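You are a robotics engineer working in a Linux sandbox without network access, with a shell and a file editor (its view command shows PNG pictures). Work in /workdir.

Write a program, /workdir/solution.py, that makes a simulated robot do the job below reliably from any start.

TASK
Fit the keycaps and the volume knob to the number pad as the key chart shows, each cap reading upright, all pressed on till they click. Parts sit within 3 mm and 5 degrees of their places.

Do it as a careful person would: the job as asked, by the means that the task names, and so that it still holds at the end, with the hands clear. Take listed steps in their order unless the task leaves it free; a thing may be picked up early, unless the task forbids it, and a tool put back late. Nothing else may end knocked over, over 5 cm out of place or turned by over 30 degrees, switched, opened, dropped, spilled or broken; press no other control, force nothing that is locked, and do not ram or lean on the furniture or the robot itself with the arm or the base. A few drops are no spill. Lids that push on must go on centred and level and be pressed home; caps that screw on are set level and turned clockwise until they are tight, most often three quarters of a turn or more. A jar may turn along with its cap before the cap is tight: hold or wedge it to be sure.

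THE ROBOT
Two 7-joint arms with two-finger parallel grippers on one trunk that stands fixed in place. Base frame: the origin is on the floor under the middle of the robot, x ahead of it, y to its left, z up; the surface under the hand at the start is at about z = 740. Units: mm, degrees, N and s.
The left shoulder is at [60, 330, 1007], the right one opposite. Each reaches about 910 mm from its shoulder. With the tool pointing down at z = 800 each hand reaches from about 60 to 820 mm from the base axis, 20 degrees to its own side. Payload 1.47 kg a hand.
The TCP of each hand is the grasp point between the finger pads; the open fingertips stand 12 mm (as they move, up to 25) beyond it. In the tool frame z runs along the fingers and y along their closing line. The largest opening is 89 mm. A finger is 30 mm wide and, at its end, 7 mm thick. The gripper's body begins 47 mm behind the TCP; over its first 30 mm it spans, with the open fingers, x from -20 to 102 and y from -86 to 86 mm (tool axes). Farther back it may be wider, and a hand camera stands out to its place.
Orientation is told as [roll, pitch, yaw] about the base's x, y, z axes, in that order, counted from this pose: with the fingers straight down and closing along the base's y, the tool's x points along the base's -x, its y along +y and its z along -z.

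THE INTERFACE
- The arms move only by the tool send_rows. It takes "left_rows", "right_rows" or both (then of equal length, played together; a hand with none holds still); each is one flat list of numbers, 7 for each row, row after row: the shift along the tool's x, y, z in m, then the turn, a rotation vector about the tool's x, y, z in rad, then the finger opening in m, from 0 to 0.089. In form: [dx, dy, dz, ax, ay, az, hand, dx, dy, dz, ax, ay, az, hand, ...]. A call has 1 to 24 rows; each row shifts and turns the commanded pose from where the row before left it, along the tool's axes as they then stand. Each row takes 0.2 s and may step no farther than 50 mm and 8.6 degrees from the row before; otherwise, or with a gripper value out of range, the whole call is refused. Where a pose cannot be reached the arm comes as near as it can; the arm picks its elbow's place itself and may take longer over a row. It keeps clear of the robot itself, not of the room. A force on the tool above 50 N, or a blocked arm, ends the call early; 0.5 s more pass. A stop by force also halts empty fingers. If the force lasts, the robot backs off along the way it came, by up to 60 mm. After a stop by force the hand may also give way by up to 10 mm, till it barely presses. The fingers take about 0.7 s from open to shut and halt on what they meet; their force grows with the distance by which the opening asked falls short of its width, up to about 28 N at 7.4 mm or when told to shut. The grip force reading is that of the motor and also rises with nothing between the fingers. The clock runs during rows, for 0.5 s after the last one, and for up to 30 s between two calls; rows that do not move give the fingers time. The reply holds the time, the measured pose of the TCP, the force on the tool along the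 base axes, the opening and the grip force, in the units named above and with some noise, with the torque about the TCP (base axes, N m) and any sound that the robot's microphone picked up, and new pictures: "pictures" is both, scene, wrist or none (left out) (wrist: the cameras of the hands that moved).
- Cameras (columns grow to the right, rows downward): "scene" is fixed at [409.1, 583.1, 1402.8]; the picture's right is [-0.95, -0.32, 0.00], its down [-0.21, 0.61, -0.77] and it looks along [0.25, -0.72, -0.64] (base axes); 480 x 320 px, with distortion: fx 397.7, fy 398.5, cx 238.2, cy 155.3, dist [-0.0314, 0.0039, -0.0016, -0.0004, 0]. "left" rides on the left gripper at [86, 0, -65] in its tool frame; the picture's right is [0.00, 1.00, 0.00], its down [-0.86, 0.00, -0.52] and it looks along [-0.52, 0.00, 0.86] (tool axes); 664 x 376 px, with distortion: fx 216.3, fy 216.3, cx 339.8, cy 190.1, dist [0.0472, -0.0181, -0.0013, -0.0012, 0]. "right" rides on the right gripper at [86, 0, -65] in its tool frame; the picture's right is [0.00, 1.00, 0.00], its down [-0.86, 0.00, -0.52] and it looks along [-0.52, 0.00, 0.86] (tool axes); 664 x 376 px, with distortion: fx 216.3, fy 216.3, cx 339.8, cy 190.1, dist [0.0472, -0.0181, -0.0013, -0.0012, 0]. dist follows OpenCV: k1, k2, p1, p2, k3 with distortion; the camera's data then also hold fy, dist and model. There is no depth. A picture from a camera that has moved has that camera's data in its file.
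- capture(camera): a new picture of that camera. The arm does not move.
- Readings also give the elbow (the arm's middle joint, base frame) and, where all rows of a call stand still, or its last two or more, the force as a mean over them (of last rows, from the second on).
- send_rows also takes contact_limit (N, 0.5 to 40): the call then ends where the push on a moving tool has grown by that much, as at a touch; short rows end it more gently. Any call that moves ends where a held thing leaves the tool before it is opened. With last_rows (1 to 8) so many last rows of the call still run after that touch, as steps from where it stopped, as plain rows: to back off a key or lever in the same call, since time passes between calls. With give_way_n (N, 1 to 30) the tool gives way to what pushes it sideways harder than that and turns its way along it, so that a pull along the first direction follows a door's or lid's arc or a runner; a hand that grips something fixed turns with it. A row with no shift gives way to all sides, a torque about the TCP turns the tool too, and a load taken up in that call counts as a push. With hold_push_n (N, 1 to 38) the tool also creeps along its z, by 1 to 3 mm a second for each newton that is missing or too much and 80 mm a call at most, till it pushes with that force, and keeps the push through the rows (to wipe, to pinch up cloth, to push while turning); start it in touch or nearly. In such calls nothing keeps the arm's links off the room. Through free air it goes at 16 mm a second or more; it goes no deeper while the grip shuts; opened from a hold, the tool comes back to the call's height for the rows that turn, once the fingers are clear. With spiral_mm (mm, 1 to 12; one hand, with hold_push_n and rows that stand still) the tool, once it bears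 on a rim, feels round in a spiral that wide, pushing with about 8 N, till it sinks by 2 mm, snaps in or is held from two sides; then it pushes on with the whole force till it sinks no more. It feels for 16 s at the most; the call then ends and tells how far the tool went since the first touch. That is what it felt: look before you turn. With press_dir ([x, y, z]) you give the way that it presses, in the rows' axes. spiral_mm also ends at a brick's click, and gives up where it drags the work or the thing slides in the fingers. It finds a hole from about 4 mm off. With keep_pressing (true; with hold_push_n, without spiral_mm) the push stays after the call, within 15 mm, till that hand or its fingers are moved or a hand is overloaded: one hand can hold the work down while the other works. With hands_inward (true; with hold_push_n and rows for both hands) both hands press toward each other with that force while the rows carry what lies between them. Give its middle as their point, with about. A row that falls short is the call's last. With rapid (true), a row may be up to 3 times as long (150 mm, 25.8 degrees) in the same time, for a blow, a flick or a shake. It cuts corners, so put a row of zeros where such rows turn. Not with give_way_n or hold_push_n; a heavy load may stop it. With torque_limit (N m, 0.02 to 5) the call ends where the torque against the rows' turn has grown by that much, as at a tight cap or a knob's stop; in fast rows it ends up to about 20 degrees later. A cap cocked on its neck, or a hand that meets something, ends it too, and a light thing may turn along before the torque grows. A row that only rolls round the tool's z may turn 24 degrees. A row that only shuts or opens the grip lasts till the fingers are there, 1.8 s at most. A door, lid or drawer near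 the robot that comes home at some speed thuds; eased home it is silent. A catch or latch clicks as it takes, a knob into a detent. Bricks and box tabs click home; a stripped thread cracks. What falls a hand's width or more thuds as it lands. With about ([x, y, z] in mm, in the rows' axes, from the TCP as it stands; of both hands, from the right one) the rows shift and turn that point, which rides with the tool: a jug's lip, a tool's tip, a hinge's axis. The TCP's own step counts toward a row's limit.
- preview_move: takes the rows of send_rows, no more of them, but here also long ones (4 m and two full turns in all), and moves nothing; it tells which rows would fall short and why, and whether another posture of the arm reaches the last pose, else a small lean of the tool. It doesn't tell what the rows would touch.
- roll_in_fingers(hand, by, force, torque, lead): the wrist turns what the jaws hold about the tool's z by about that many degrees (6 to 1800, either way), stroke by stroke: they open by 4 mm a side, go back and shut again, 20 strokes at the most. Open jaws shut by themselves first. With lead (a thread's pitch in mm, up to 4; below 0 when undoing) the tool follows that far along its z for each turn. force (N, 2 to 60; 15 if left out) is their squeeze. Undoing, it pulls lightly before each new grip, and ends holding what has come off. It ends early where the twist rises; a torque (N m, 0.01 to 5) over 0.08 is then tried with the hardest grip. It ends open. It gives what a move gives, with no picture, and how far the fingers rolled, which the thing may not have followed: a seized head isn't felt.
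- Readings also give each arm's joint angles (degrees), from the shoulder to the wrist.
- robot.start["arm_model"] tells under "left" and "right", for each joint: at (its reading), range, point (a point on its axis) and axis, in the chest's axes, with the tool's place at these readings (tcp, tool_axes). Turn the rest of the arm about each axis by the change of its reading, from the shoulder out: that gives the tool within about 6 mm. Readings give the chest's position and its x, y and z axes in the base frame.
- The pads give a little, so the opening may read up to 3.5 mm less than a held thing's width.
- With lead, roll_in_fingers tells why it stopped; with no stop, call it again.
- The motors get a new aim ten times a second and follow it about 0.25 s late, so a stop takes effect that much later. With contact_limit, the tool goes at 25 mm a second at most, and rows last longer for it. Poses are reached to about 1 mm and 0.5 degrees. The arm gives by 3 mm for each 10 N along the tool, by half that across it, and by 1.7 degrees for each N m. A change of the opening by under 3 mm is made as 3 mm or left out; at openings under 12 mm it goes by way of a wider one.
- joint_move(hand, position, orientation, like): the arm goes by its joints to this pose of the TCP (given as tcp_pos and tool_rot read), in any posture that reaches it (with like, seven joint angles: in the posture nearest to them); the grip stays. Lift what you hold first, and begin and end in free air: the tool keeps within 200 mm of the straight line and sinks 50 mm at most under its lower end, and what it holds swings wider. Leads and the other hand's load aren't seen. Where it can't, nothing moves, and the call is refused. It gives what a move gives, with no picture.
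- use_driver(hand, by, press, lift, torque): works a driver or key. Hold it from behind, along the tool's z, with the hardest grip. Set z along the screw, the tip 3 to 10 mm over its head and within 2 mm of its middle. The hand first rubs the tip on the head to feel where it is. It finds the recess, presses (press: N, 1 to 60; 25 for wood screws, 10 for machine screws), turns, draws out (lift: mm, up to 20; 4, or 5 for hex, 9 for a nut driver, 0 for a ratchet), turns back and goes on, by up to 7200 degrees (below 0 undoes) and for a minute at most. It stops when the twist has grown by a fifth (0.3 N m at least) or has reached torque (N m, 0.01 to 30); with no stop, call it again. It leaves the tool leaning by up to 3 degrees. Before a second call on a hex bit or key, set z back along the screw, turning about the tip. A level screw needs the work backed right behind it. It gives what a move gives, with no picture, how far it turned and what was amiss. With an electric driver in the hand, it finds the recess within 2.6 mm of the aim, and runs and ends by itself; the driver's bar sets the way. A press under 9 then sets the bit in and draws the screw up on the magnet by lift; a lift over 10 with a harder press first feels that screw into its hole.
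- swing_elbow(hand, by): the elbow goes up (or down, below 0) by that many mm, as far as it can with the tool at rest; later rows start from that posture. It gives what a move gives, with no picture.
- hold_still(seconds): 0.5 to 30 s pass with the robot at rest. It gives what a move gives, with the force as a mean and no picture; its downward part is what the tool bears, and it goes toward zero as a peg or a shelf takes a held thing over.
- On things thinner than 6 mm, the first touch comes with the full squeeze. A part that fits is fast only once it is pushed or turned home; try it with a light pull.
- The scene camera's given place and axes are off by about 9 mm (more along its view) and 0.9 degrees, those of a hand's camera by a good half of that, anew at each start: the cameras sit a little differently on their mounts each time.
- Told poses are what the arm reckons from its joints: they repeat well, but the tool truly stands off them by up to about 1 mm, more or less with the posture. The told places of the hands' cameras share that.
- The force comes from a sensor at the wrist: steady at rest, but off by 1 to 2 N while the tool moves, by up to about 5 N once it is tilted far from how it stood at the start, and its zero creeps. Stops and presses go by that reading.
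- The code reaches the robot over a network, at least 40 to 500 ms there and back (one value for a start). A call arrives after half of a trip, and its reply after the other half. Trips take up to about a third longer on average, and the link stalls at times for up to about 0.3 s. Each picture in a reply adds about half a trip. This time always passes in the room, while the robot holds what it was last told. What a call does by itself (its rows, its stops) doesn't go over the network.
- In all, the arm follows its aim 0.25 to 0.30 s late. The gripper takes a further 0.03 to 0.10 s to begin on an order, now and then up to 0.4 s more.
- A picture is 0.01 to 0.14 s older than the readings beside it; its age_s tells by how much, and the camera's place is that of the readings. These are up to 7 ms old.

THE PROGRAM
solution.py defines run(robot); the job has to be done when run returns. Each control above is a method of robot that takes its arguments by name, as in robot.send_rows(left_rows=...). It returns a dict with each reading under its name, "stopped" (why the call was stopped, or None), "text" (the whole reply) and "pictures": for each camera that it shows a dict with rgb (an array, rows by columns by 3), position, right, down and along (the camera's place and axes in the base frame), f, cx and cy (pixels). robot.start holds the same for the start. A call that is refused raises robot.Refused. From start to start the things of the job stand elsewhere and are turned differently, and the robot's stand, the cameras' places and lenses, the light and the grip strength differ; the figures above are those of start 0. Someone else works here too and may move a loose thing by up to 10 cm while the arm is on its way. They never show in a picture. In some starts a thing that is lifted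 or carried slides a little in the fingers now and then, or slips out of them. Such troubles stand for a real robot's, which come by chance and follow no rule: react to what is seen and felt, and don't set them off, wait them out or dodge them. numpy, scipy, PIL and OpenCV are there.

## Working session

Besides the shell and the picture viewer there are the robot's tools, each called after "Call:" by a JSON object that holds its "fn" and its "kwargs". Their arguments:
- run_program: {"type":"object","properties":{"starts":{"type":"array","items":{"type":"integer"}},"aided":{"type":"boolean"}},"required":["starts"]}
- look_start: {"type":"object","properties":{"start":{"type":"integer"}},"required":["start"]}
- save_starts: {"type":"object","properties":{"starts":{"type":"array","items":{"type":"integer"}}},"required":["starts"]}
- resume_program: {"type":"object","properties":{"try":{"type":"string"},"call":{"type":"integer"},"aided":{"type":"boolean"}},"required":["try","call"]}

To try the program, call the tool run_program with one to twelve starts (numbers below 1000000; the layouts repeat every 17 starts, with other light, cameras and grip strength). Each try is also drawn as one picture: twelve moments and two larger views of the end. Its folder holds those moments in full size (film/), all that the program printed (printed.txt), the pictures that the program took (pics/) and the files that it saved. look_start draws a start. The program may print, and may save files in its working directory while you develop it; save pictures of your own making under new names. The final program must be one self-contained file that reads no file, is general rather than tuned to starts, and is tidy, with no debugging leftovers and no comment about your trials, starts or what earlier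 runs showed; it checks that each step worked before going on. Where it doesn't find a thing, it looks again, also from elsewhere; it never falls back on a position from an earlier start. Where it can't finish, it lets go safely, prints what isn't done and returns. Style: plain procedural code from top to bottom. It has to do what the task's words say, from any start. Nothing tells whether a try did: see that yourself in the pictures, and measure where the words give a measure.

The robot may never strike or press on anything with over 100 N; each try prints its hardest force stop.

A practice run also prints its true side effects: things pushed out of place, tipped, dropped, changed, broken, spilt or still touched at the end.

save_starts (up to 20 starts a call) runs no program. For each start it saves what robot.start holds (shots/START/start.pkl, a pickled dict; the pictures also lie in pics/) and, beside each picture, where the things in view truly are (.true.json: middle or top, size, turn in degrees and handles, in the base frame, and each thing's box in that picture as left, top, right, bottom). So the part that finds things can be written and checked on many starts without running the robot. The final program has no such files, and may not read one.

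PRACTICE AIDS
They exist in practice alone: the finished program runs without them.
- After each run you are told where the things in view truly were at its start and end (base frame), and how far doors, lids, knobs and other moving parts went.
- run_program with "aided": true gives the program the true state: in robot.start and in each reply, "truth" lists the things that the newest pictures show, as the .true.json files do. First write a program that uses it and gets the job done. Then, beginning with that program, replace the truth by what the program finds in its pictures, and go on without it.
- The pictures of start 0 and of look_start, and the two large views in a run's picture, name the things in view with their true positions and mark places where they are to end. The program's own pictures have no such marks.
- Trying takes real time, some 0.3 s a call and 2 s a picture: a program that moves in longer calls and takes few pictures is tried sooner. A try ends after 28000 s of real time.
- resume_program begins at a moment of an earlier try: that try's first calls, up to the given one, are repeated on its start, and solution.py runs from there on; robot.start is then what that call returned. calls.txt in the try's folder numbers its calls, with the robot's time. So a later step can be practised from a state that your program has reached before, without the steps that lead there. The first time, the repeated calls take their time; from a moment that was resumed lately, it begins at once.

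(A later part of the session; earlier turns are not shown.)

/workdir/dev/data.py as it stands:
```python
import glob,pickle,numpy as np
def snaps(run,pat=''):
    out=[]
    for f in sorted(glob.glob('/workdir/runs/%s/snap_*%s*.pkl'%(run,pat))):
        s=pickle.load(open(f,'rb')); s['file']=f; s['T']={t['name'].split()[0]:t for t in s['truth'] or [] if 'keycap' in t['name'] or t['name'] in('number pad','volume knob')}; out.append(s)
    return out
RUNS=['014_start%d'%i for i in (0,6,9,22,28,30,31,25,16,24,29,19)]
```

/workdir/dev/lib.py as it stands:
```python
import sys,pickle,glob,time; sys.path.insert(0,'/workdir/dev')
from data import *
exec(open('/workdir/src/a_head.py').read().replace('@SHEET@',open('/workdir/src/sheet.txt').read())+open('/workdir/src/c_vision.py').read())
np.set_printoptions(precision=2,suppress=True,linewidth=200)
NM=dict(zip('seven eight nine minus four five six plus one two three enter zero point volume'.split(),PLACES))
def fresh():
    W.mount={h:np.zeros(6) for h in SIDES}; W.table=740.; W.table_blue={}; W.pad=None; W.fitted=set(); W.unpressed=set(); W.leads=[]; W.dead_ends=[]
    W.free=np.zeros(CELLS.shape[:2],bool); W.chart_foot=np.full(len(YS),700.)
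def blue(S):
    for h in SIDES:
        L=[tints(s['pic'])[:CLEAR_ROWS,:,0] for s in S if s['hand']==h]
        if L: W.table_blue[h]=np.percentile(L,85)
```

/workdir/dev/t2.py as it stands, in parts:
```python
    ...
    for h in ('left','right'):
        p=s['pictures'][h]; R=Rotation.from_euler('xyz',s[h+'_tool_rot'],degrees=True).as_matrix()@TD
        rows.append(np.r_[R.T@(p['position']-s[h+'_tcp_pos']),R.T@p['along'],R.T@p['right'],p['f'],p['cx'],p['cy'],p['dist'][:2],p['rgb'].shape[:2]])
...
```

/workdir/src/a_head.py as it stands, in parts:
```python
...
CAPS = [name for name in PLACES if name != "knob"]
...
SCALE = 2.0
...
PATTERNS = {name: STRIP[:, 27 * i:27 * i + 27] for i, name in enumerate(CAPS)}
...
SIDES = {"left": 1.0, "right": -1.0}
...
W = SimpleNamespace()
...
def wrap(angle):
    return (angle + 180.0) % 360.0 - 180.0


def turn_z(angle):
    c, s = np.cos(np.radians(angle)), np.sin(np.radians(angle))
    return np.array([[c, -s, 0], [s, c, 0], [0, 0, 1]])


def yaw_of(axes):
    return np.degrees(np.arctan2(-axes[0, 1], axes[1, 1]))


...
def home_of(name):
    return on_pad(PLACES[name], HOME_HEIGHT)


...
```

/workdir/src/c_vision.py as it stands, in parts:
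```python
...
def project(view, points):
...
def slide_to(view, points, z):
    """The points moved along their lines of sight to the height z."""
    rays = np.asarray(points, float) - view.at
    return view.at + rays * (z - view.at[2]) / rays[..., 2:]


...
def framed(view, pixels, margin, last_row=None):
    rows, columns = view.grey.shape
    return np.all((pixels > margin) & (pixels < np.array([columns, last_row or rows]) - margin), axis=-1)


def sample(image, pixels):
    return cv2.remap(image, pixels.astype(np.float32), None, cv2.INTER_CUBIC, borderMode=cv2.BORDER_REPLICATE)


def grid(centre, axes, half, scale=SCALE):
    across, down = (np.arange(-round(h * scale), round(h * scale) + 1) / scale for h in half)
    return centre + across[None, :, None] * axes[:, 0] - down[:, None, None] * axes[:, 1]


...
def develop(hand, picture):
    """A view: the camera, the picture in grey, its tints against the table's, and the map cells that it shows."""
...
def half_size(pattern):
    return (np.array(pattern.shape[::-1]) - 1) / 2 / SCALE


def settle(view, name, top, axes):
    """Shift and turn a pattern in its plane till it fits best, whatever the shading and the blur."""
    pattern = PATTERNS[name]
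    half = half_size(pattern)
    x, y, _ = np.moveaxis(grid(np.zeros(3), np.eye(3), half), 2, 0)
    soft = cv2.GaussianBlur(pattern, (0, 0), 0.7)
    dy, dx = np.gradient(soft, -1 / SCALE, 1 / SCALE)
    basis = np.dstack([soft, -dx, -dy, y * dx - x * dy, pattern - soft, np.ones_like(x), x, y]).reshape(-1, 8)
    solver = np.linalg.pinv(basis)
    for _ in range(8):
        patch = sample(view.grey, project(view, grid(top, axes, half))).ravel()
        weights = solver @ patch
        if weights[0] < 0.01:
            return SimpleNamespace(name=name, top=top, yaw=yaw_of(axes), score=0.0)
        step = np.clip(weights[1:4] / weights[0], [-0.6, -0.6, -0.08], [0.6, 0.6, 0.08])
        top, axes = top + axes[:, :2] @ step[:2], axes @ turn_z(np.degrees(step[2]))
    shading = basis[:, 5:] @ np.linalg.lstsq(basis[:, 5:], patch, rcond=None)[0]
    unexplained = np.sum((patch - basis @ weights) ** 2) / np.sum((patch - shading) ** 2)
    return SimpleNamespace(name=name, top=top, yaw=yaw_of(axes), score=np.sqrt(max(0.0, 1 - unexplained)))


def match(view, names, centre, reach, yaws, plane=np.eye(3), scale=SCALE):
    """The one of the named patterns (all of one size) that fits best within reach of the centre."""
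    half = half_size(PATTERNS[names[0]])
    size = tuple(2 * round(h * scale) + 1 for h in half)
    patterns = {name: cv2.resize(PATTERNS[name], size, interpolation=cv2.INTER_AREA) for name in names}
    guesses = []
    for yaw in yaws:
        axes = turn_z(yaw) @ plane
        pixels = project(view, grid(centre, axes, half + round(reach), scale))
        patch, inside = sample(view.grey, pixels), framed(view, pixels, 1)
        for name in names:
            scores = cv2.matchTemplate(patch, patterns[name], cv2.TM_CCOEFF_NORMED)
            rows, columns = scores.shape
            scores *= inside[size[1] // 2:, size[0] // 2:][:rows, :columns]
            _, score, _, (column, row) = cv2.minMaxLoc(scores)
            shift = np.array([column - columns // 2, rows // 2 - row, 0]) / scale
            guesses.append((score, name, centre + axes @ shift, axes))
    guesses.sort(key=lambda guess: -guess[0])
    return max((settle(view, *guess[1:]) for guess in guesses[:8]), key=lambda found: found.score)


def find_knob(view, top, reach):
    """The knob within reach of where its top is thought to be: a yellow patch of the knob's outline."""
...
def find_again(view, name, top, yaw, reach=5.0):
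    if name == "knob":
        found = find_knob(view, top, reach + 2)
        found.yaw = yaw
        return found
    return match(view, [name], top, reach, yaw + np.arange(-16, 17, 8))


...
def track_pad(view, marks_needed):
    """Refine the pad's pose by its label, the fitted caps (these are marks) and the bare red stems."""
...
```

```bash
cd /workdir; python - <<'EOF'
p='src/c_vision.py'; s=open(p).read()
a=s.index('def settle'); b=s.index('def match(')
s=s[:a]+'''def settle(view, name, top, axes):
    """Shift, turn and scale a pattern till it fits best, whatever the shading and the blur.

    The top stays at the given height; "rise" tells how much higher the pattern's size in the picture puts it.
    """
    pattern, level = PATTERNS[name], top[2]
    half = half_size(pattern)
    x, y, _ = np.moveaxis(grid(np.zeros(3), np.eye(3), half), 2, 0)
    soft = cv2.GaussianBlur(pattern, (0, 0), 0.7)
    dy, dx = np.gradient(soft, -1 / SCALE, 1 / SCALE)
    basis = np.dstack([soft, -dx, -dy, y * dx - x * dy, -x * dx - y * dy, pattern - soft, np.ones_like(x), x, y])
    basis = basis.reshape(-1, 9)
    solver, limits = np.linalg.pinv(basis), np.array([0.6, 0.6, 0.08, 0.02])
    for _ in range(8):
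        patch = sample(view.grey, project(view, grid(top, axes, half))).ravel()
        weights = solver @ patch
        if weights[0] < 0.01:
            return SimpleNamespace(name=name, top=top, yaw=yaw_of(axes), rise=0.0, score=0.0)
        step = np.clip(weights[1:5] / weights[0], -limits, limits)
        top = view.at + (top + axes[:, :2] @ step[:2] - view.at) / (1 + step[3])
        axes = axes @ turn_z(np.degrees(step[2]))
    shading = basis[:, 6:] @ np.linalg.lstsq(basis[:, 6:], patch, rcond=None)[0]
    unexplained = np.sum((patch - basis @ weights) ** 2) / np.sum((patch - shading) ** 2)
    return SimpleNamespace(name=name, top=slide_to(view, top, level), yaw=yaw_of(axes), rise=top[2] - level,
                           score=np.sqrt(max(0.0, 1 - unexplained)))


'''+s[b:]
open(p,'w').write(s)
EOF
cat > dev/u3.py <<'EOF'
exec(open('/workdir/dev/lib.py').read())
M,_=pickle.load(open('dev/mounts2.pkl','rb'))
R=[];K=[]
for r in RUNS+['008_start1','010_start18','010_start21']:
    fresh(); S=snaps(r,'survey'); blue(S); W.mount={h:M[r,h] for h in SIDES}; W.chart_foot[:]=990
    for s in snaps(r):
        if not any(k in s['file'] for k in ('view_','pre_')): continue
        k=s['file'].split('_')[-1][:-4]; t=s['T'].get(k)
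        if not t: continue
        v=develop(s['hand'],s['pic']); c=np.r_[t['centre'][:2],t['foot_top_z'][1]]
        if k=='volume':
            f=find_knob(v,c,8); y=(v.tint[...,0]<-0.65)&(v.tint[...,1]>0.06); u=project(v,c).astype(int)
            K.append((f.score,*(f.top-c)[:2],*np.median(v.tint[u[1]-4:u[1]+5,u[0]-4:u[0]+5].reshape(-1,3),0))); continue
        g=match(v,[NM[k]],c,6,[t['yaw']])
        o=max([match(v,[n for n in CAPS if n!=NM[k]],c,6,range(0,360,10)),match(v,[NM[k]],c,6,t['yaw']+np.arange(40,321,10))],key=lambda f:f.score)
        R.append((g.score-o.score,g.score,o.score,g.rise,k,o.name,round(wrap(o.yaw-t['yaw'])),s['file'][14:]))
R.sort()
for a in R[:8]: print('%.3f %.3f %.3f %.1f'%a[:4],a[4:])
A=np.array([a[:4] for a in R]); print(len(A),np.percentile(A,[0,5,50,95,100],axis=0))
print(np.array(K))
EOF
cat > dev/u4.py <<'EOF'
exec(open('/workdir/dev/lib.py').read())
M,_=pickle.load(open('dev/mounts2.pkl','rb'))
for r in ['008_start1','010_start18','010_start21']:
    fresh(); S=snaps(r,'survey'); blue(S); W.mount={h:M[r,h] for h in SIDES}; W.chart_foot[:]=990; T={}
    for s in snaps(r):
        T.update(s['T']); tag,k=s['file'][:-4].split('_')[-2:]
        if tag=='done': W.fitted.add(NM[k]); W.unpressed=set(); print()
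        if tag not in('hover','released'): continue
        v=develop(s['hand'],s['pic']); tp=np.r_[T['number']['centre'][:2],T['number']['yaw']]; W.pad=tp+[1.5,-1.5,1]
        if tag=='released': W.unpressed={NM[k]}
        strict=track_pad(v,1); ok=strict or track_pad(v,0)
        t=T[k]; c=np.r_[t['centre'][:2],t['foot_top_z'][1]]; f=find_again(v,NM[k],c,t['yaw'])
        print(r[-2:],tag[0],NM[k].ljust(5),int(strict)+int(ok),np.round(W.pad-tp,1),'s%.2f'%f.score,np.round((f.top-(c if tag=='hover' else home_of(NM[k])))[:2],1),'y%.0f r%.0f'%(wrap(f.yaw-t['yaw']),getattr(f,'rise',0)),end=' | ')
EOF
(time python dev/u3.py) 2>&1 > /tmp/u3.txt & python dev/u4.py; wait; cat /tmp/u3.txt
```

```text
t1 h 4     2 [ 0.8 -1.1  0.1] s0.80 [ 1.  -0.9] y-0 r2 | t1 r 4     2 [ 0.6 -1.8 -0. ] s0.97 [-0.4  0.8] y-1 r-2 | 
t1 h 6     2 [-0. -1.  0.] s0.71 [-0.1 -1.7] y5 r-5 | t1 r 6     2 [ 0.1 -1.1  0.2] s0.97 [-0.2 -0.5] y-1 r-1 | 
t1 h 8     2 [ 0.7 -1.3 -0.1] s0.78 [ 0.4 -1.1] y4 r2 | t1 r 8     2 [ 1.3 -1.  -0. ] s0.95 [-0.3  0.1] y0 r-1 | 
t1 h 2     2 [ 0.4 -1.2 -0.1] s0.69 [ 0.1 -1.9] y3 r-6 | t1 r 2     2 [ 0.5 -1.  -0.2] s0.96 [-0.3  0.2] y-2 r-3 | 
t1 h 5     2 [ 0.1 -1.1 -0.3] s0.72 [ 0.3 -1.8] y4 r-5 | t1 r 5     2 [ 0.1 -1.3 -0.2] s0.96 [ 0.  -0.1] y-1 r-3 | 
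t1 h 7     2 [ 1.1 -1.2  0.3] s0.80 [ 1.2 -0.9] y1 r1 | t1 r 7     2 [ 0.7 -1.1  0.4] s0.96 [-0.5  0.5] y-1 r-2 | 
t1 h 9     2 [ 0.7 -1.2 -0.2] s0.83 [ 0.4 -1.2] y2 r2 | t1 r 9     2 [ 1.  -0.8 -0.2] s0.96 [-0.4 -0.4] y-1 r-1 | 
t1 h 1     2 [ 0.3 -0.2  0.1] s0.83 [0.5 0.2] y1 r7 | t1 r 1     2 [-0.4 -1.2  0.1] s0.96 [0.3 0.2] y-1 r-2 | 
t1 h 3     2 [ 1.1 -1.6 -0.3] s0.72 [-0.5 -1.4] y2 r-5 | t1 r 3     2 [ 1.1 -1.  -1.2] s0.97 [-0.3  0.4] y-1 r-2 | 
t1 h Del   2 [ 1.5 -1.3 -1.2] s0.78 [-0.2 -1.6] y-1 r-5 | t1 r Del   2 [ 2.1 -2.  -0.1] s0.96 [-1.4  0.5] y-1 r-9 | 
t1 h 0     2 [ 0.6 -1.4 -0.5] s0.00 [-3.7  6. ] y-16 r0 | t1 r 0     2 [ 0.2 -1.4 -0.3] s0.61 [-288.3  217.7] y45 r-17 | 
t1 h Enter 2 [ 0.6 -0.5  0.1] s0.31 [-2.8  7.9] y20 r-24 | t1 r Enter 2 [ 0.7 -0.5  0.1] s0.38 [-100.2 -149.7] y9 r-26 | 
t1 h +     2 [ 0.4 -1.  -0.5] s0.50 [ 0.  -1.8] y4 r-9 | t1 r +     2 [ 0.3 -0.9 -0.4] s0.94 [-0.3 -0. ] y-1 r-5 | 
t1 h -     2 [ 0.1 -0.7 -0.6] s0.67 [2. 0.] y5 r13 | t1 r -     2 [ 0.4 -1.5  0. ] s0.94 [-0.1 -0.7] y-1 r-2 | 
t1 h knob  2 [ 1.3 -1.8  0.1] s0.94 [ 0.9 -0.8] y0 r0 | t1 r knob  2 [ 1.2 -1.7  0.1] s0.94 [ 0.1 -0.1] y0 r0 | 
18 h knob  2 [0.9 0.4 0.1] s0.92 [1.7 0.2] y0 r0 | 18 r knob  2 [ 0.9  0.1 -0. ] s0.92 [-0.1 -0.3] y0 r0 | 
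18 h Enter 2 [1.8 0.7 0.4] s0.90 [ 0.1 -0.3] y-0 r0 | 18 r Enter 2 [1.5 1.1 0.3] s0.96 [-1.6 -0.7] y1 r-2 | 
18 h 0     2 [0.1 0.4 0.2] s0.81 [-0.2  0.3] y-0 r2 | 18 r 0     2 [-0.   0.5  0.1] s0.94 [-0.7  0.1] y-1 r-2 | 
18 h 6     2 [ 0.5 -0.8 -0. ] s0.69 [ 1.3 -1.4] y4 r-10 | 18 r 6     2 [ 0.5 -0.9 -0. ] s0.95 [ 0.1 -0.4] y-1 r-2 | 
18 h 3     2 [ 0.7 -0.9  0.1] s0.70 [ 1.1 -1.7] y4 r-8 | 18 r 3     2 [ 1.6 -0.8 -0.1] s0.95 [-0.5 -0.3] y0 r-2 | 
18 h Del   2 [ 1.8 -1.4  0. ] s0.72 [ 0.6 -1.6] y1 r-7 | 18 r Del   2 [ 2.5 -2.3 -0. ] s0.99 [  8.9 -48.4] y-0 r-2 | 
18 h +     2 [ 1.8 -1.5  0.6] s0.48 [-2.9  4. ] y-7 r14 | 18 r +     2 [ 1.2 -1.5  0. ] s0.96 [-0.1 -0.7] y-1 r-6 | 
18 h 5     2 [ 0.7 -1.7 -0.3] s0.63 [ 0.7 -1.3] y5 r-7 | 18 r 5     2 [ 0.4 -0.8 -0.4] s0.96 [ 0.5 -0.2] y1 r-3 | 
18 h 2     2 [ 0.8 -1.1 -0.6] s0.66 [ 0.9 -1.2] y3 r-9 | 18 r 2     2 [ 1.4 -1.9  0.1] s0.94 [-0.1  0.6] y-2 r-2 | 
18 h -     2 [1.9 0.8 0. ] s0.69 [ 1.5 -1.1] y-4 r7 | 18 r -     2 [ 2.1 -0.2  0.3] s0.94 [ 0.1 -0.8] y-1 r-4 | 
18 h 4     2 [ 0.7 -2.  -0.3] s0.69 [ 1.5 -0. ] y2 r3 | 18 r 4     2 [ 0.6 -1.9 -0.2] s0.97 [0.4 0.7] y-0 r-3 | 
18 h 9     2 [ 1.3 -0.7  0. ] s0.80 [ 1.9 -0.7] y1 r1 | 18 r 9     2 [ 0.9 -0.8 -0.2] s0.96 [-0.4 -0.5] y-2 r-1 | 
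21 h knob  2 [-1.   0.4 -0.4] s0.94 [-1.2  1.8] y0 r0 | 21 r knob  2 [-1.   0.4 -0.4] s0.93 [0.2 0.7] y0 r0 | 
21 h Enter 2 [-1.3  0.6 -0. ] s0.80 [-1.   0.5] y-1 r-3 | 21 r Enter 2 [-1.2  0.6  0.1] s0.94 [-0.3 -0.2] y0 r-1 | 
21 h 0     2 [-0.8  0.4 -0. ] s0.21 [-6.5 -1.2] y19 r21 | 21 h 6     2 [-0.2  0.4  0.3] s0.81 [ 0.6 -0.1] y-1 r5 | 21 r 6     2 [0.2 0.8 0.3] s0.94 [-0.5 -0. ] y0 r-1 | 
21 h 3     2 [0.  1.  0.4] s0.79 [0.3 0.9] y1 r5 | 21 r 3     2 [0.2 0.7 0.3] s0.92 [-0.6 -0.2] y1 r-0 | 
21 h Del   2 [-0.7  1.  -0. ] s0.91 [-1.   0.5] y0 r4 | 21 r Del   2 [-0.3  0.8 -0.2] s0.97 [-0.1 -0.2] y-1 r-2 | 
21 h 2     2 [-0.7  0.7  0. ] s0.92 [-0.8  0.1] y-1 r1 | 21 r 2     2 [-0.8  0.7 -0.1] s0.95 [-0.  -0.2] y-2 r0 | 
21 h 4     2 [-0.4  0.8 -0.1] s0.89 [0.1 0.5] y-1 r2 | 21 r 4     2 [-0.2  0.2 -0.1] s0.96 [-0.3  0. ] y-0 r-0 | 
21 h 9     2 [-0.6  0.3  0.2] s0.91 [-0.5  0.4] y-0 r2 | 21 r 9     2 [-0.2  0.5 -0. ] s0.96 [-0.3  0.3] y1 r0 | 

real	0m27.487s
user	0m24.573s
sys	0m0.785s
-0.000 0.974 0.975 -0.5 ('zero', '0', 3, '010_start18/snap_015_pre_zero.pkl')
0.003 0.955 0.953 -1.1 ('six', '6', 3, '010_start18/snap_020_pre_six.pkl')
0.006 0.965 0.958 -3.6 ('three', '3', -3, '008_start1/snap_047_pre_three.pkl')
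0.008 0.974 0.965 -3.1 ('six', '6', 3, '008_start1/snap_012_pre_six.pkl')
0.009 0.977 0.968 -1.9 ('six', '6', 3, '010_start18/snap_022_pre_six.pkl')
0.009 0.961 0.952 -0.0 ('six', '6', 3, '008_start1/snap_010_pre_six.pkl')
0.010 0.982 0.972 -2.1 ('zero', '0', 3, '008_start1/snap_057_pre_zero.pkl')
0.011 0.970 0.959 -3.6 ('six', '6', -3, '010_start21/snap_018_pre_six.pkl')
101 [[-0.    0.93  0.64 -7.51]
 [ 0.01  0.96  0.69 -4.21]
 [ 0.13  0.98  0.85 -0.5 ]
 [ 0.29  0.99  0.97  1.23]
 [ 0.3   0.99  0.97  2.54]]
[[ 0.91  0.81 -1.41 -1.38  0.23 -0.27]
 [ 0.9   0.18 -2.13 -1.35  0.22 -0.27]
 [ 0.9   0.89  1.07 -1.34  0.22 -0.19]
 [ 0.9   0.34  0.87 -1.35  0.22 -0.27]
 [ 0.89 -0.54 -1.29 -1.32  0.21 -0.27]
 [ 0.9  -0.4   1.5  -1.33  0.21 -0.23]
 [ 0.91  0.83  0.33 -1.35  0.22 -0.35]
 [ 0.9  -0.37  1.36 -1.36  0.23 -0.21]
 [ 0.89  0.54  0.97 -1.31  0.21 -0.17]
 [ 0.9  -0.26  0.95 -1.35  0.23 -0.21]
 [ 0.96  0.56  0.18 -1.35  0.21 -0.04]
 [ 0.92 -0.55 -1.68 -1.2   0.2   0.65]
 [ 0.93  1.35  1.12 -1.37  0.21 -0.26]
 [ 0.91  1.45 -1.39 -1.06  0.18  0.61]
 [ 0.93 -0.07  0.75 -1.33  0.2  -0.28]
 [ 0.91 -1.81  0.79 -1.28  0.19  0.17]]
```

```bash
cd /workdir; cat > dev/u5.py <<'EOF'
exec(open('/workdir/dev/lib.py').read())
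M,_=pickle.load(open('dev/mounts2.pkl','rb'))
ims=[]
for r in ['008_start1','010_start18','010_start21']:
    fresh(); S=snaps(r,'survey'); blue(S); W.mount={h:M[r,h] for h in SIDES}
    for s in snaps(r,'hover'):
        k=s['file'][:-4].split('_')[-1]; t=s['T'][k]; c=np.r_[t['centre'][:2],t['foot_top_z'][1]]
        v=develop(s['hand'],s['pic']); h=s['hand']; yaw=s['last'][h+'_tool_rot'][2]
        p=sample(v.picture['rgb'].astype(np.float32),project(v,grid(c,turn_z(yaw-90),(14,22),5)))
        p=(p/np.percentile(p[70:150,50:90],90)*200).clip(0,255).astype(np.uint8)[...,::-1].copy()
        cv2.putText(p,'%s %.0f'%(k,s['last'][h+'_tool_rot'][1]),(2,12),0,.4,(0,255,255)); ims.append(p)
ims=ims[:36]
cv2.imwrite('v/a.png',np.vstack([np.hstack(ims[i:i+12]) for i in range(0,36,12)]))
EOF
python dev/u5.py
```

```text
(no output)
```

View /workdir/v/a.png

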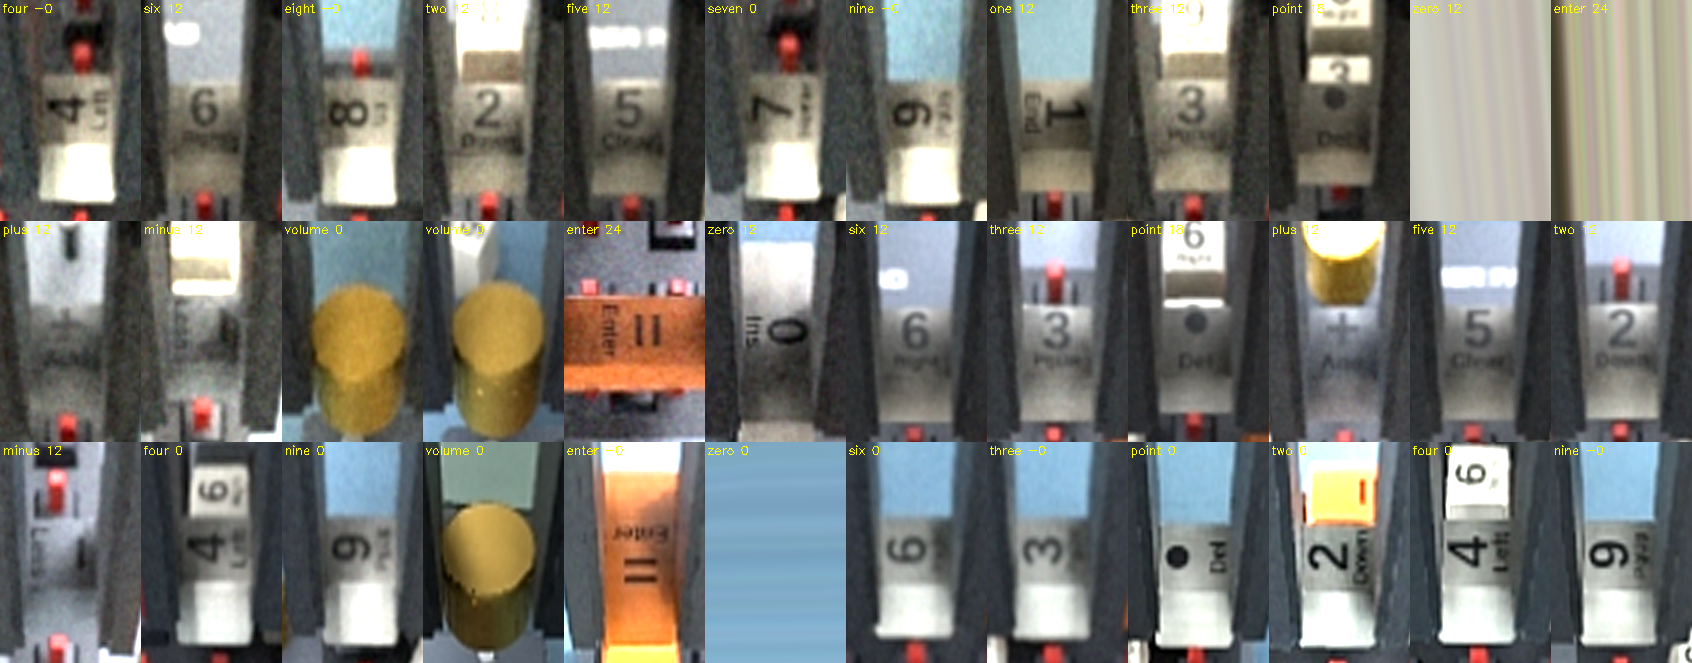

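```bash
cd /workdir; python - <<'EOF'
p='src/c_vision.py'; s=open(p).read()
a=s.index('def settle'); b=s.index('def match(')
s=s[:a]+'''def settle(view, name, top, axes):
    """Shift, turn and scale a pattern till it fits best, whatever the shading and the blur.

    The top stays at the given height; "rise" tells how much higher the pattern's size in the picture puts it.
    """
    pattern, level = PATTERNS[name], top[2]
    half = half_size(pattern)
    x, y, _ = np.moveaxis(grid(np.zeros(3), np.eye(3), half), 2, 0)
    soft = cv2.GaussianBlur(pattern, (0, 0), 0.7)
    dy, dx = np.gradient(soft, -1 / SCALE, 1 / SCALE)
    window = np.clip(0.3 + 0.5 * np.minimum(half[0] - abs(x), half[1] - abs(y)), 0, 1).ravel()
    terms = [soft, -dx, -dy, y * dx - x * dy, -x * dx - y * dy, pattern - soft, x ** 0, x, y, x * x, x * y, y * y]
    basis = np.dstack(terms).reshape(-1, len(terms)) * window[:, None]
    solver, limits = np.linalg.pinv(basis), np.array([0.6, 0.6, 0.08, 0.02])
    for _ in range(8):
        patch = sample(view.grey, project(view, grid(top, axes, half))).ravel() * window
        weights = solver @ patch
        if weights[0] < 0.01 or not framed(view, project(view, top), 4):
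            return SimpleNamespace(name=name, top=top, yaw=yaw_of(axes), rise=0.0, score=0.0)
        step = np.clip(weights[1:5] / weights[0], -limits, limits)
        top = view.at + (top + axes[:, :2] @ step[:2] - view.at) / (1 + step[3])
        axes = axes @ turn_z(np.degrees(step[2]))
    shading = basis[:, 6:] @ np.linalg.lstsq(basis[:, 6:], patch, rcond=None)[0]
    unexplained = np.sum((patch - basis @ weights) ** 2) / np.sum((patch - shading) ** 2)
    return SimpleNamespace(name=name, top=slide_to(view, top, level), yaw=yaw_of(axes), rise=top[2] - level,
                           score=np.sqrt(max(0.0, 1 - unexplained)))


'''+s[b:]
s=s.replace("patterns = {name: cv2.resize(PATTERNS[name], size, interpolation=cv2.INTER_AREA) for name in names}",
"patterns = {name: unshaded(cv2.resize(PATTERNS[name], size, interpolation=cv2.INTER_AREA), scale) for name in names}") if 0 else s
open(p,'w').write(s)
s=open('dev/u3.py').read()
s=s.replace("o=max([match(v,[n for n in CAPS if n!=NM[k]],c,6,range(0,360,10)),match(v,[NM[k]],c,6,t['yaw']+np.arange(40,321,10))],key=lambda f:f.score)",
"o=max([f for f in [match(v,[n for n in CAPS if n!=NM[k]],c,6,range(0,360,10)),match(v,[NM[k]],c,6,t['yaw']+np.arange(80,281,10))]],key=lambda f:f.score)").replace("print(np.array(K))","")
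open('dev/u3.py','w').write(s)
EOF
python dev/u3.py > /tmp/u3.txt & python dev/u4.py | sed 's/ | .. r[^s]*s/ | s/' | cut -c1-11,28-; wait; cat /tmp/u3.txt
```

```text
t1 h 4     1] s0.90 [ 1.  -0.8] y-1 r-1 | s0.97 [-0.3  0.8] y-1 r-1 | 
t1 h 6     s0.92 [-0.1 -1.8] y0 r-3 | s0.97 [-0.1 -0.5] y-0 r-1 | 
t1 h 8     1] s0.88 [ 0.4 -1.2] y2 r-0 | s0.95 [-0.3  0.1] y0 r-0 | 
t1 h 2     1] s0.92 [ 0.4 -1.8] y-1 r-2 | s0.97 [-0.2  0.2] y-1 r-2 | 
t1 h 5     3] s0.91 [ 0.3 -2. ] y1 r-3 | s0.95 [ 0.1 -0.1] y-0 r-4 | 
t1 h 7     3] s0.84 [ 1.2 -0.9] y-1 r-1 | s0.96 [-0.5  0.5] y-1 r-1 | 
t1 h 9     2] s0.88 [ 0.3 -1.3] y0 r-2 | s0.96 [-0.4 -0.4] y-1 r-1 | 
t1 h 1     1] s0.87 [0.5 0.1] y1 r2 | s0.98 [0.3 0.2] y0 r-1 | 
t1 h 3     3] s0.90 [-0.4 -1.5] y-0 r-2 | s0.97 [-0.2  0.4] y-1 r-2 | 
t1 h Del   2] s0.93 [-0.1 -1.5] y-0 r1 | s0.97 [-1.3  0.6] y0 r-3 | 
t1 h 0     5] s0.00 [-3.7  6. ] y-16 r0 | s0.00 [-286.2  220.9] y-16 r0 | 
t1 h Enter  ] s0.00 [1.5 6.9] y-16 r0 | s0.00 [ -98.1 -148.6] y-16 r0 | 
t1 h +     5] s0.84 [ 0.  -1.5] y-1 r-1 | s0.94 [-0.2 -0. ] y0 r-3 | 
t1 h -     6] s0.76 [-0.1 -1.9] y-1 r0 | s0.96 [-0.1 -0.6] y-1 r-3 | 
t1 h knob  1] s0.94 [ 0.9 -0.8] y0 r0 | s0.94 [ 0.2 -0.1] y0 r0 | 
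18 h knob  s0.92 [1.7 0.2] y0 r0 | s0.92 [-0.1 -0.3] y0 r0 | 
18 h Enter s0.93 [-0.  -0.4] y-1 r-1 | s0.96 [-1.6 -0.6] y1 r-2 | 
18 h 0     s0.83 [-0.2  0.2] y-1 r-2 | s0.97 [-0.7  0.1] y-0 r-1 | 
18 h 6      ] s0.92 [ 1.2 -1.4] y0 r-3 | s0.96 [ 0.1 -0.4] y-1 r-3 | 
18 h 3     1] s0.91 [ 1.1 -1.3] y1 r-4 | s0.97 [-0.5 -0.3] y0 r-3 | 
18 h Del    ] s0.90 [ 0.7 -1.6] y-0 r2 | s0.99 [  8.9 -48.4] y0 r-3 | 
18 h +     6] s0.58 [-2.3  3.6] y-2 r-13 | s0.96 [-0.1 -0.7] y-1 r-4 | 
18 h 5     3] s0.91 [ 0.7 -1.4] y1 r-3 | s0.97 [ 0.5 -0.2] y1 r-4 | 
18 h 2     6] s0.91 [ 1.1 -0.7] y-1 r-4 | s0.98 [-0.1  0.5] y-2 r-4 | 
18 h -     s0.86 [ 1.3 -1.2] y-1 r-0 | s0.97 [ 0.1 -0.8] y-0 r-3 | 
18 h 4     3] s0.87 [ 1.4 -0.1] y-1 r-2 | s0.98 [0.5 0.7] y0 r-3 | 
18 h 9      ] s0.88 [ 1.9 -0.7] y-1 r-2 | s0.97 [-0.4 -0.4] y-1 r-2 | 
21 h knob  4] s0.94 [-1.2  1.8] y0 r0 | s0.93 [0.2 0.7] y0 r0 | 
21 h Enter  ] s0.92 [-1.2  0.6] y1 r-2 | s0.95 [-0.3 -0.2] y1 r0 | 
21 h 0      ] s0.00 [-6.6 -2.4] y-16 r0 | 21 h 6     2 [-0.2  0.4  0.3] s0.96 [0.6 0. ] y1 r0 | s0.96 [-0.5 -0. ] y-0 r-2 | 
21 h 3     s0.97 [0.3 1. ] y0 r-1 | s0.96 [-0.6 -0.1] y0 r-2 | 
21 h Del   1] s0.97 [-1.   0.4] y1 r0 | s0.97 [-0.1 -0.2] y-1 r0 | 
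21 h 2     1] s0.95 [-0.8  0.2] y-1 r-1 | s0.95 [-0.  -0.2] y-1 r0 | 
21 h 4     2] s0.97 [0.1 0.5] y-0 r0 | s0.96 [-0.3  0. ] y-0 r0 | 
21 h 9     2] s0.97 [-0.4  0.5] y0 r0 | s0.95 [-0.3  0.3] y1 r0 | 
0.039 0.974 0.935 -0.8 ('zero', '0', -177, '010_start18/snap_015_pre_zero.pkl')
0.064 0.955 0.891 0.0 ('enter', 'Enter', -179, '008_start1/snap_061_view_enter.pkl')
0.070 0.983 0.914 1.2 ('plus', '+', 179, '014_start25/snap_018_view_plus.pkl')
0.070 0.993 0.923 0.7 ('plus', '+', 180, '014_start28/snap_009_view_plus.pkl')
0.074 0.981 0.907 -0.5 ('plus', '+', 180, '014_start24/snap_017_view_plus.pkl')
0.077 0.973 0.896 0.9 ('enter', 'Enter', -179, '010_start21/snap_009_view_enter.pkl')
0.077 0.993 0.916 -0.6 ('zero', '0', -178, '010_start18/snap_014_view_zero.pkl')
0.079 0.991 0.912 -0.2 ('zero', '0', -178, '008_start1/snap_056_view_zero.pkl')
101 [[ 0.04  0.95  0.6  -6.84]
 [ 0.08  0.96  0.63 -3.39]
 [ 0.14  0.98  0.85 -0.28]
 [ 0.35  0.99  0.91  1.16]
 [ 0.39  1.    0.93  2.73]]
```

```bash
cd /workdir; for r in 008_start1 010_start18 010_start21; do grep -E "^PLACE|insert above|TRUTH hover|touch above" runs/$r/printed.txt | sed -E 's/TRUTH hover ([a-z]+).*off (\[[^]]*\]) ([-0-9.]+).*/off \2 \3/; s/ +/ /g' | tr '\n' ' ' | sed 's/PLACE/\n/g'; done; grep -m3 -B1 -A1 "left the tool" runs/010_start21/printed.txt | cut -c1-420;  grep -m2 "snap" runs/010_start21/printed.txt | cut -c1-320; tail -3 runs/010_start21/calls.txt | cut -c1-300
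```

```text
 four left 0 0 
 six left 90 -12 
 eight left 0 0 
 two left 90 -12 
 five left 90 -12 
 seven left 0 0 
 nine left 0 0 
 one right 180 -12 
 three left 90 -12 
 point left 90 -18 
 zero left 90 -12 
 enter right 180 -24 
 plus left 90 -12 
 minus left 180 -12 
 volume left 0 0 
 volume left 0 0 off [-0.9 0.1] 0.0  insert above home 8.9  touch above home 0.6 lean 0 
 enter right 180 -24 off [ 0.1 -0.9] 0.0  insert above home 2.5  touch above home -0.0 lean -24 
 zero right 180 -12 off [-1.6 -0.7] 0.0  insert above home 1.6  touch above home -0.1 lean -12 
 six left 90 -12 off [-0.2 1. ] 1.0  insert above home 1.0  touch above home 0.3 lean -6 
 three left 90 -12 off [0.2 1.1] 0.0  insert above home 1.1  touch above home 0.3 lean -12 
 point left 90 -18 off [0.7 1.2] 0.0  insert above home 0.6  touch above home -2.9 lean -18 
 plus left 90 -12 off [-1.6 0.5] 0.0  insert above home 1.0  touch above home 0.3 lean -12 
 five left 90 -12 off [ 0.6 -0.1] 0.0  insert above home 1.3  touch above home 0.3 lean -6 
 two left 90 -12 off [-0.4 -0.1] 1.0  insert above home 0.7  touch above home 0.3 lean -12 
 minus left 180 -12 off [0.7 0.1] 0.0  insert above home 0.5  touch above home 0.4 lean -6 
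 four left 0 0 off [-1.5 0.1] 0.0  insert above home 2.9  touch above home 0.1 lean 0 
 nine left 0 0 off [0.7 1. ] 0.0  insert above home 1.5  touch above home 0.2 lean 0 
 volume left 90 0 off [0.4 0.3] 0.0  insert above home 7.6  touch above home 0.8 lean 0 
 enter left 270 0 off [-0.2 -1. ] 0.0  insert above home 0.7  touch above home 0.8 lean 0 
 zero right 0 0 off [ 46.5 -371.7] 76.0 
 six right 0 0 off [-0.3 0.1] 0.0  insert above home 3.1  touch above home 0.5 lean 0 
 three right 0 0 off [-0.2 -0. ] 0.0  insert above home 3.5  touch above home 0.5 lean 0 
 point left 0 0 off [-1.1 -0. ] 0.0  insert above home 4.1  touch above home 0.6 lean 0 
 two left 0 0 off [ 0.7 -0.2] 0.0  insert above home 3.8  touch above home 0.4 lean 0 
 four left 0 0 off [-0.5 -0.1] 0.0  insert above home 1.4  touch above home 0.7 lean 0 
 nine left 0 0 off [0.6 0.1] 0.0  insert above home 2.2  touch above home 0.7 lean 0   t166.1 r  [487.0, -156.4, 816.7] [-0.1, 0.3, 53.1] F [-0.5, 0.3, 0.1] w 15.1 J [65, 16, -43, 129, 17, 40, 137]  
  t167.8 r travel [484.2, -140.5, 817.1] [-0.1, 0.3, 65.3] F [-0.5, 0.5, 0.0] w 0.0 J [64, 16, -40, 128, 16, 40, 128] STOP stopped in row 4 (right hand): the held thing left the tool; the commanded pose is now the 
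  t171.4 r rise [484.1, -140.5, 900.7] [0.0, 0.1, 4.9] F [-0.7, 0.2, -0.2] w 0.0 J [103, 27, -85, 122, 32, 60, 175]  
  t76.8 l press [450.3, 320.7, 795.5] [0.0, 0.0, 94.8] F [-2.4, 0.6, 13.9] w 0.0 J [82, 22, -78, 143, 37, 38, -111]  ['heard: snap']
  t130.3 l press [457.4, 235.7, 794.8] [0.4, -0.2, -84.8] F [-0.8, 0.1, 11.7] w 0.0 J [34, 7, -20, 142, 5, 31, 105]  ['heard: snap']
307 483.2 s send_rows
308 483.4 s preview_move
309 486.6 s send_rows
```

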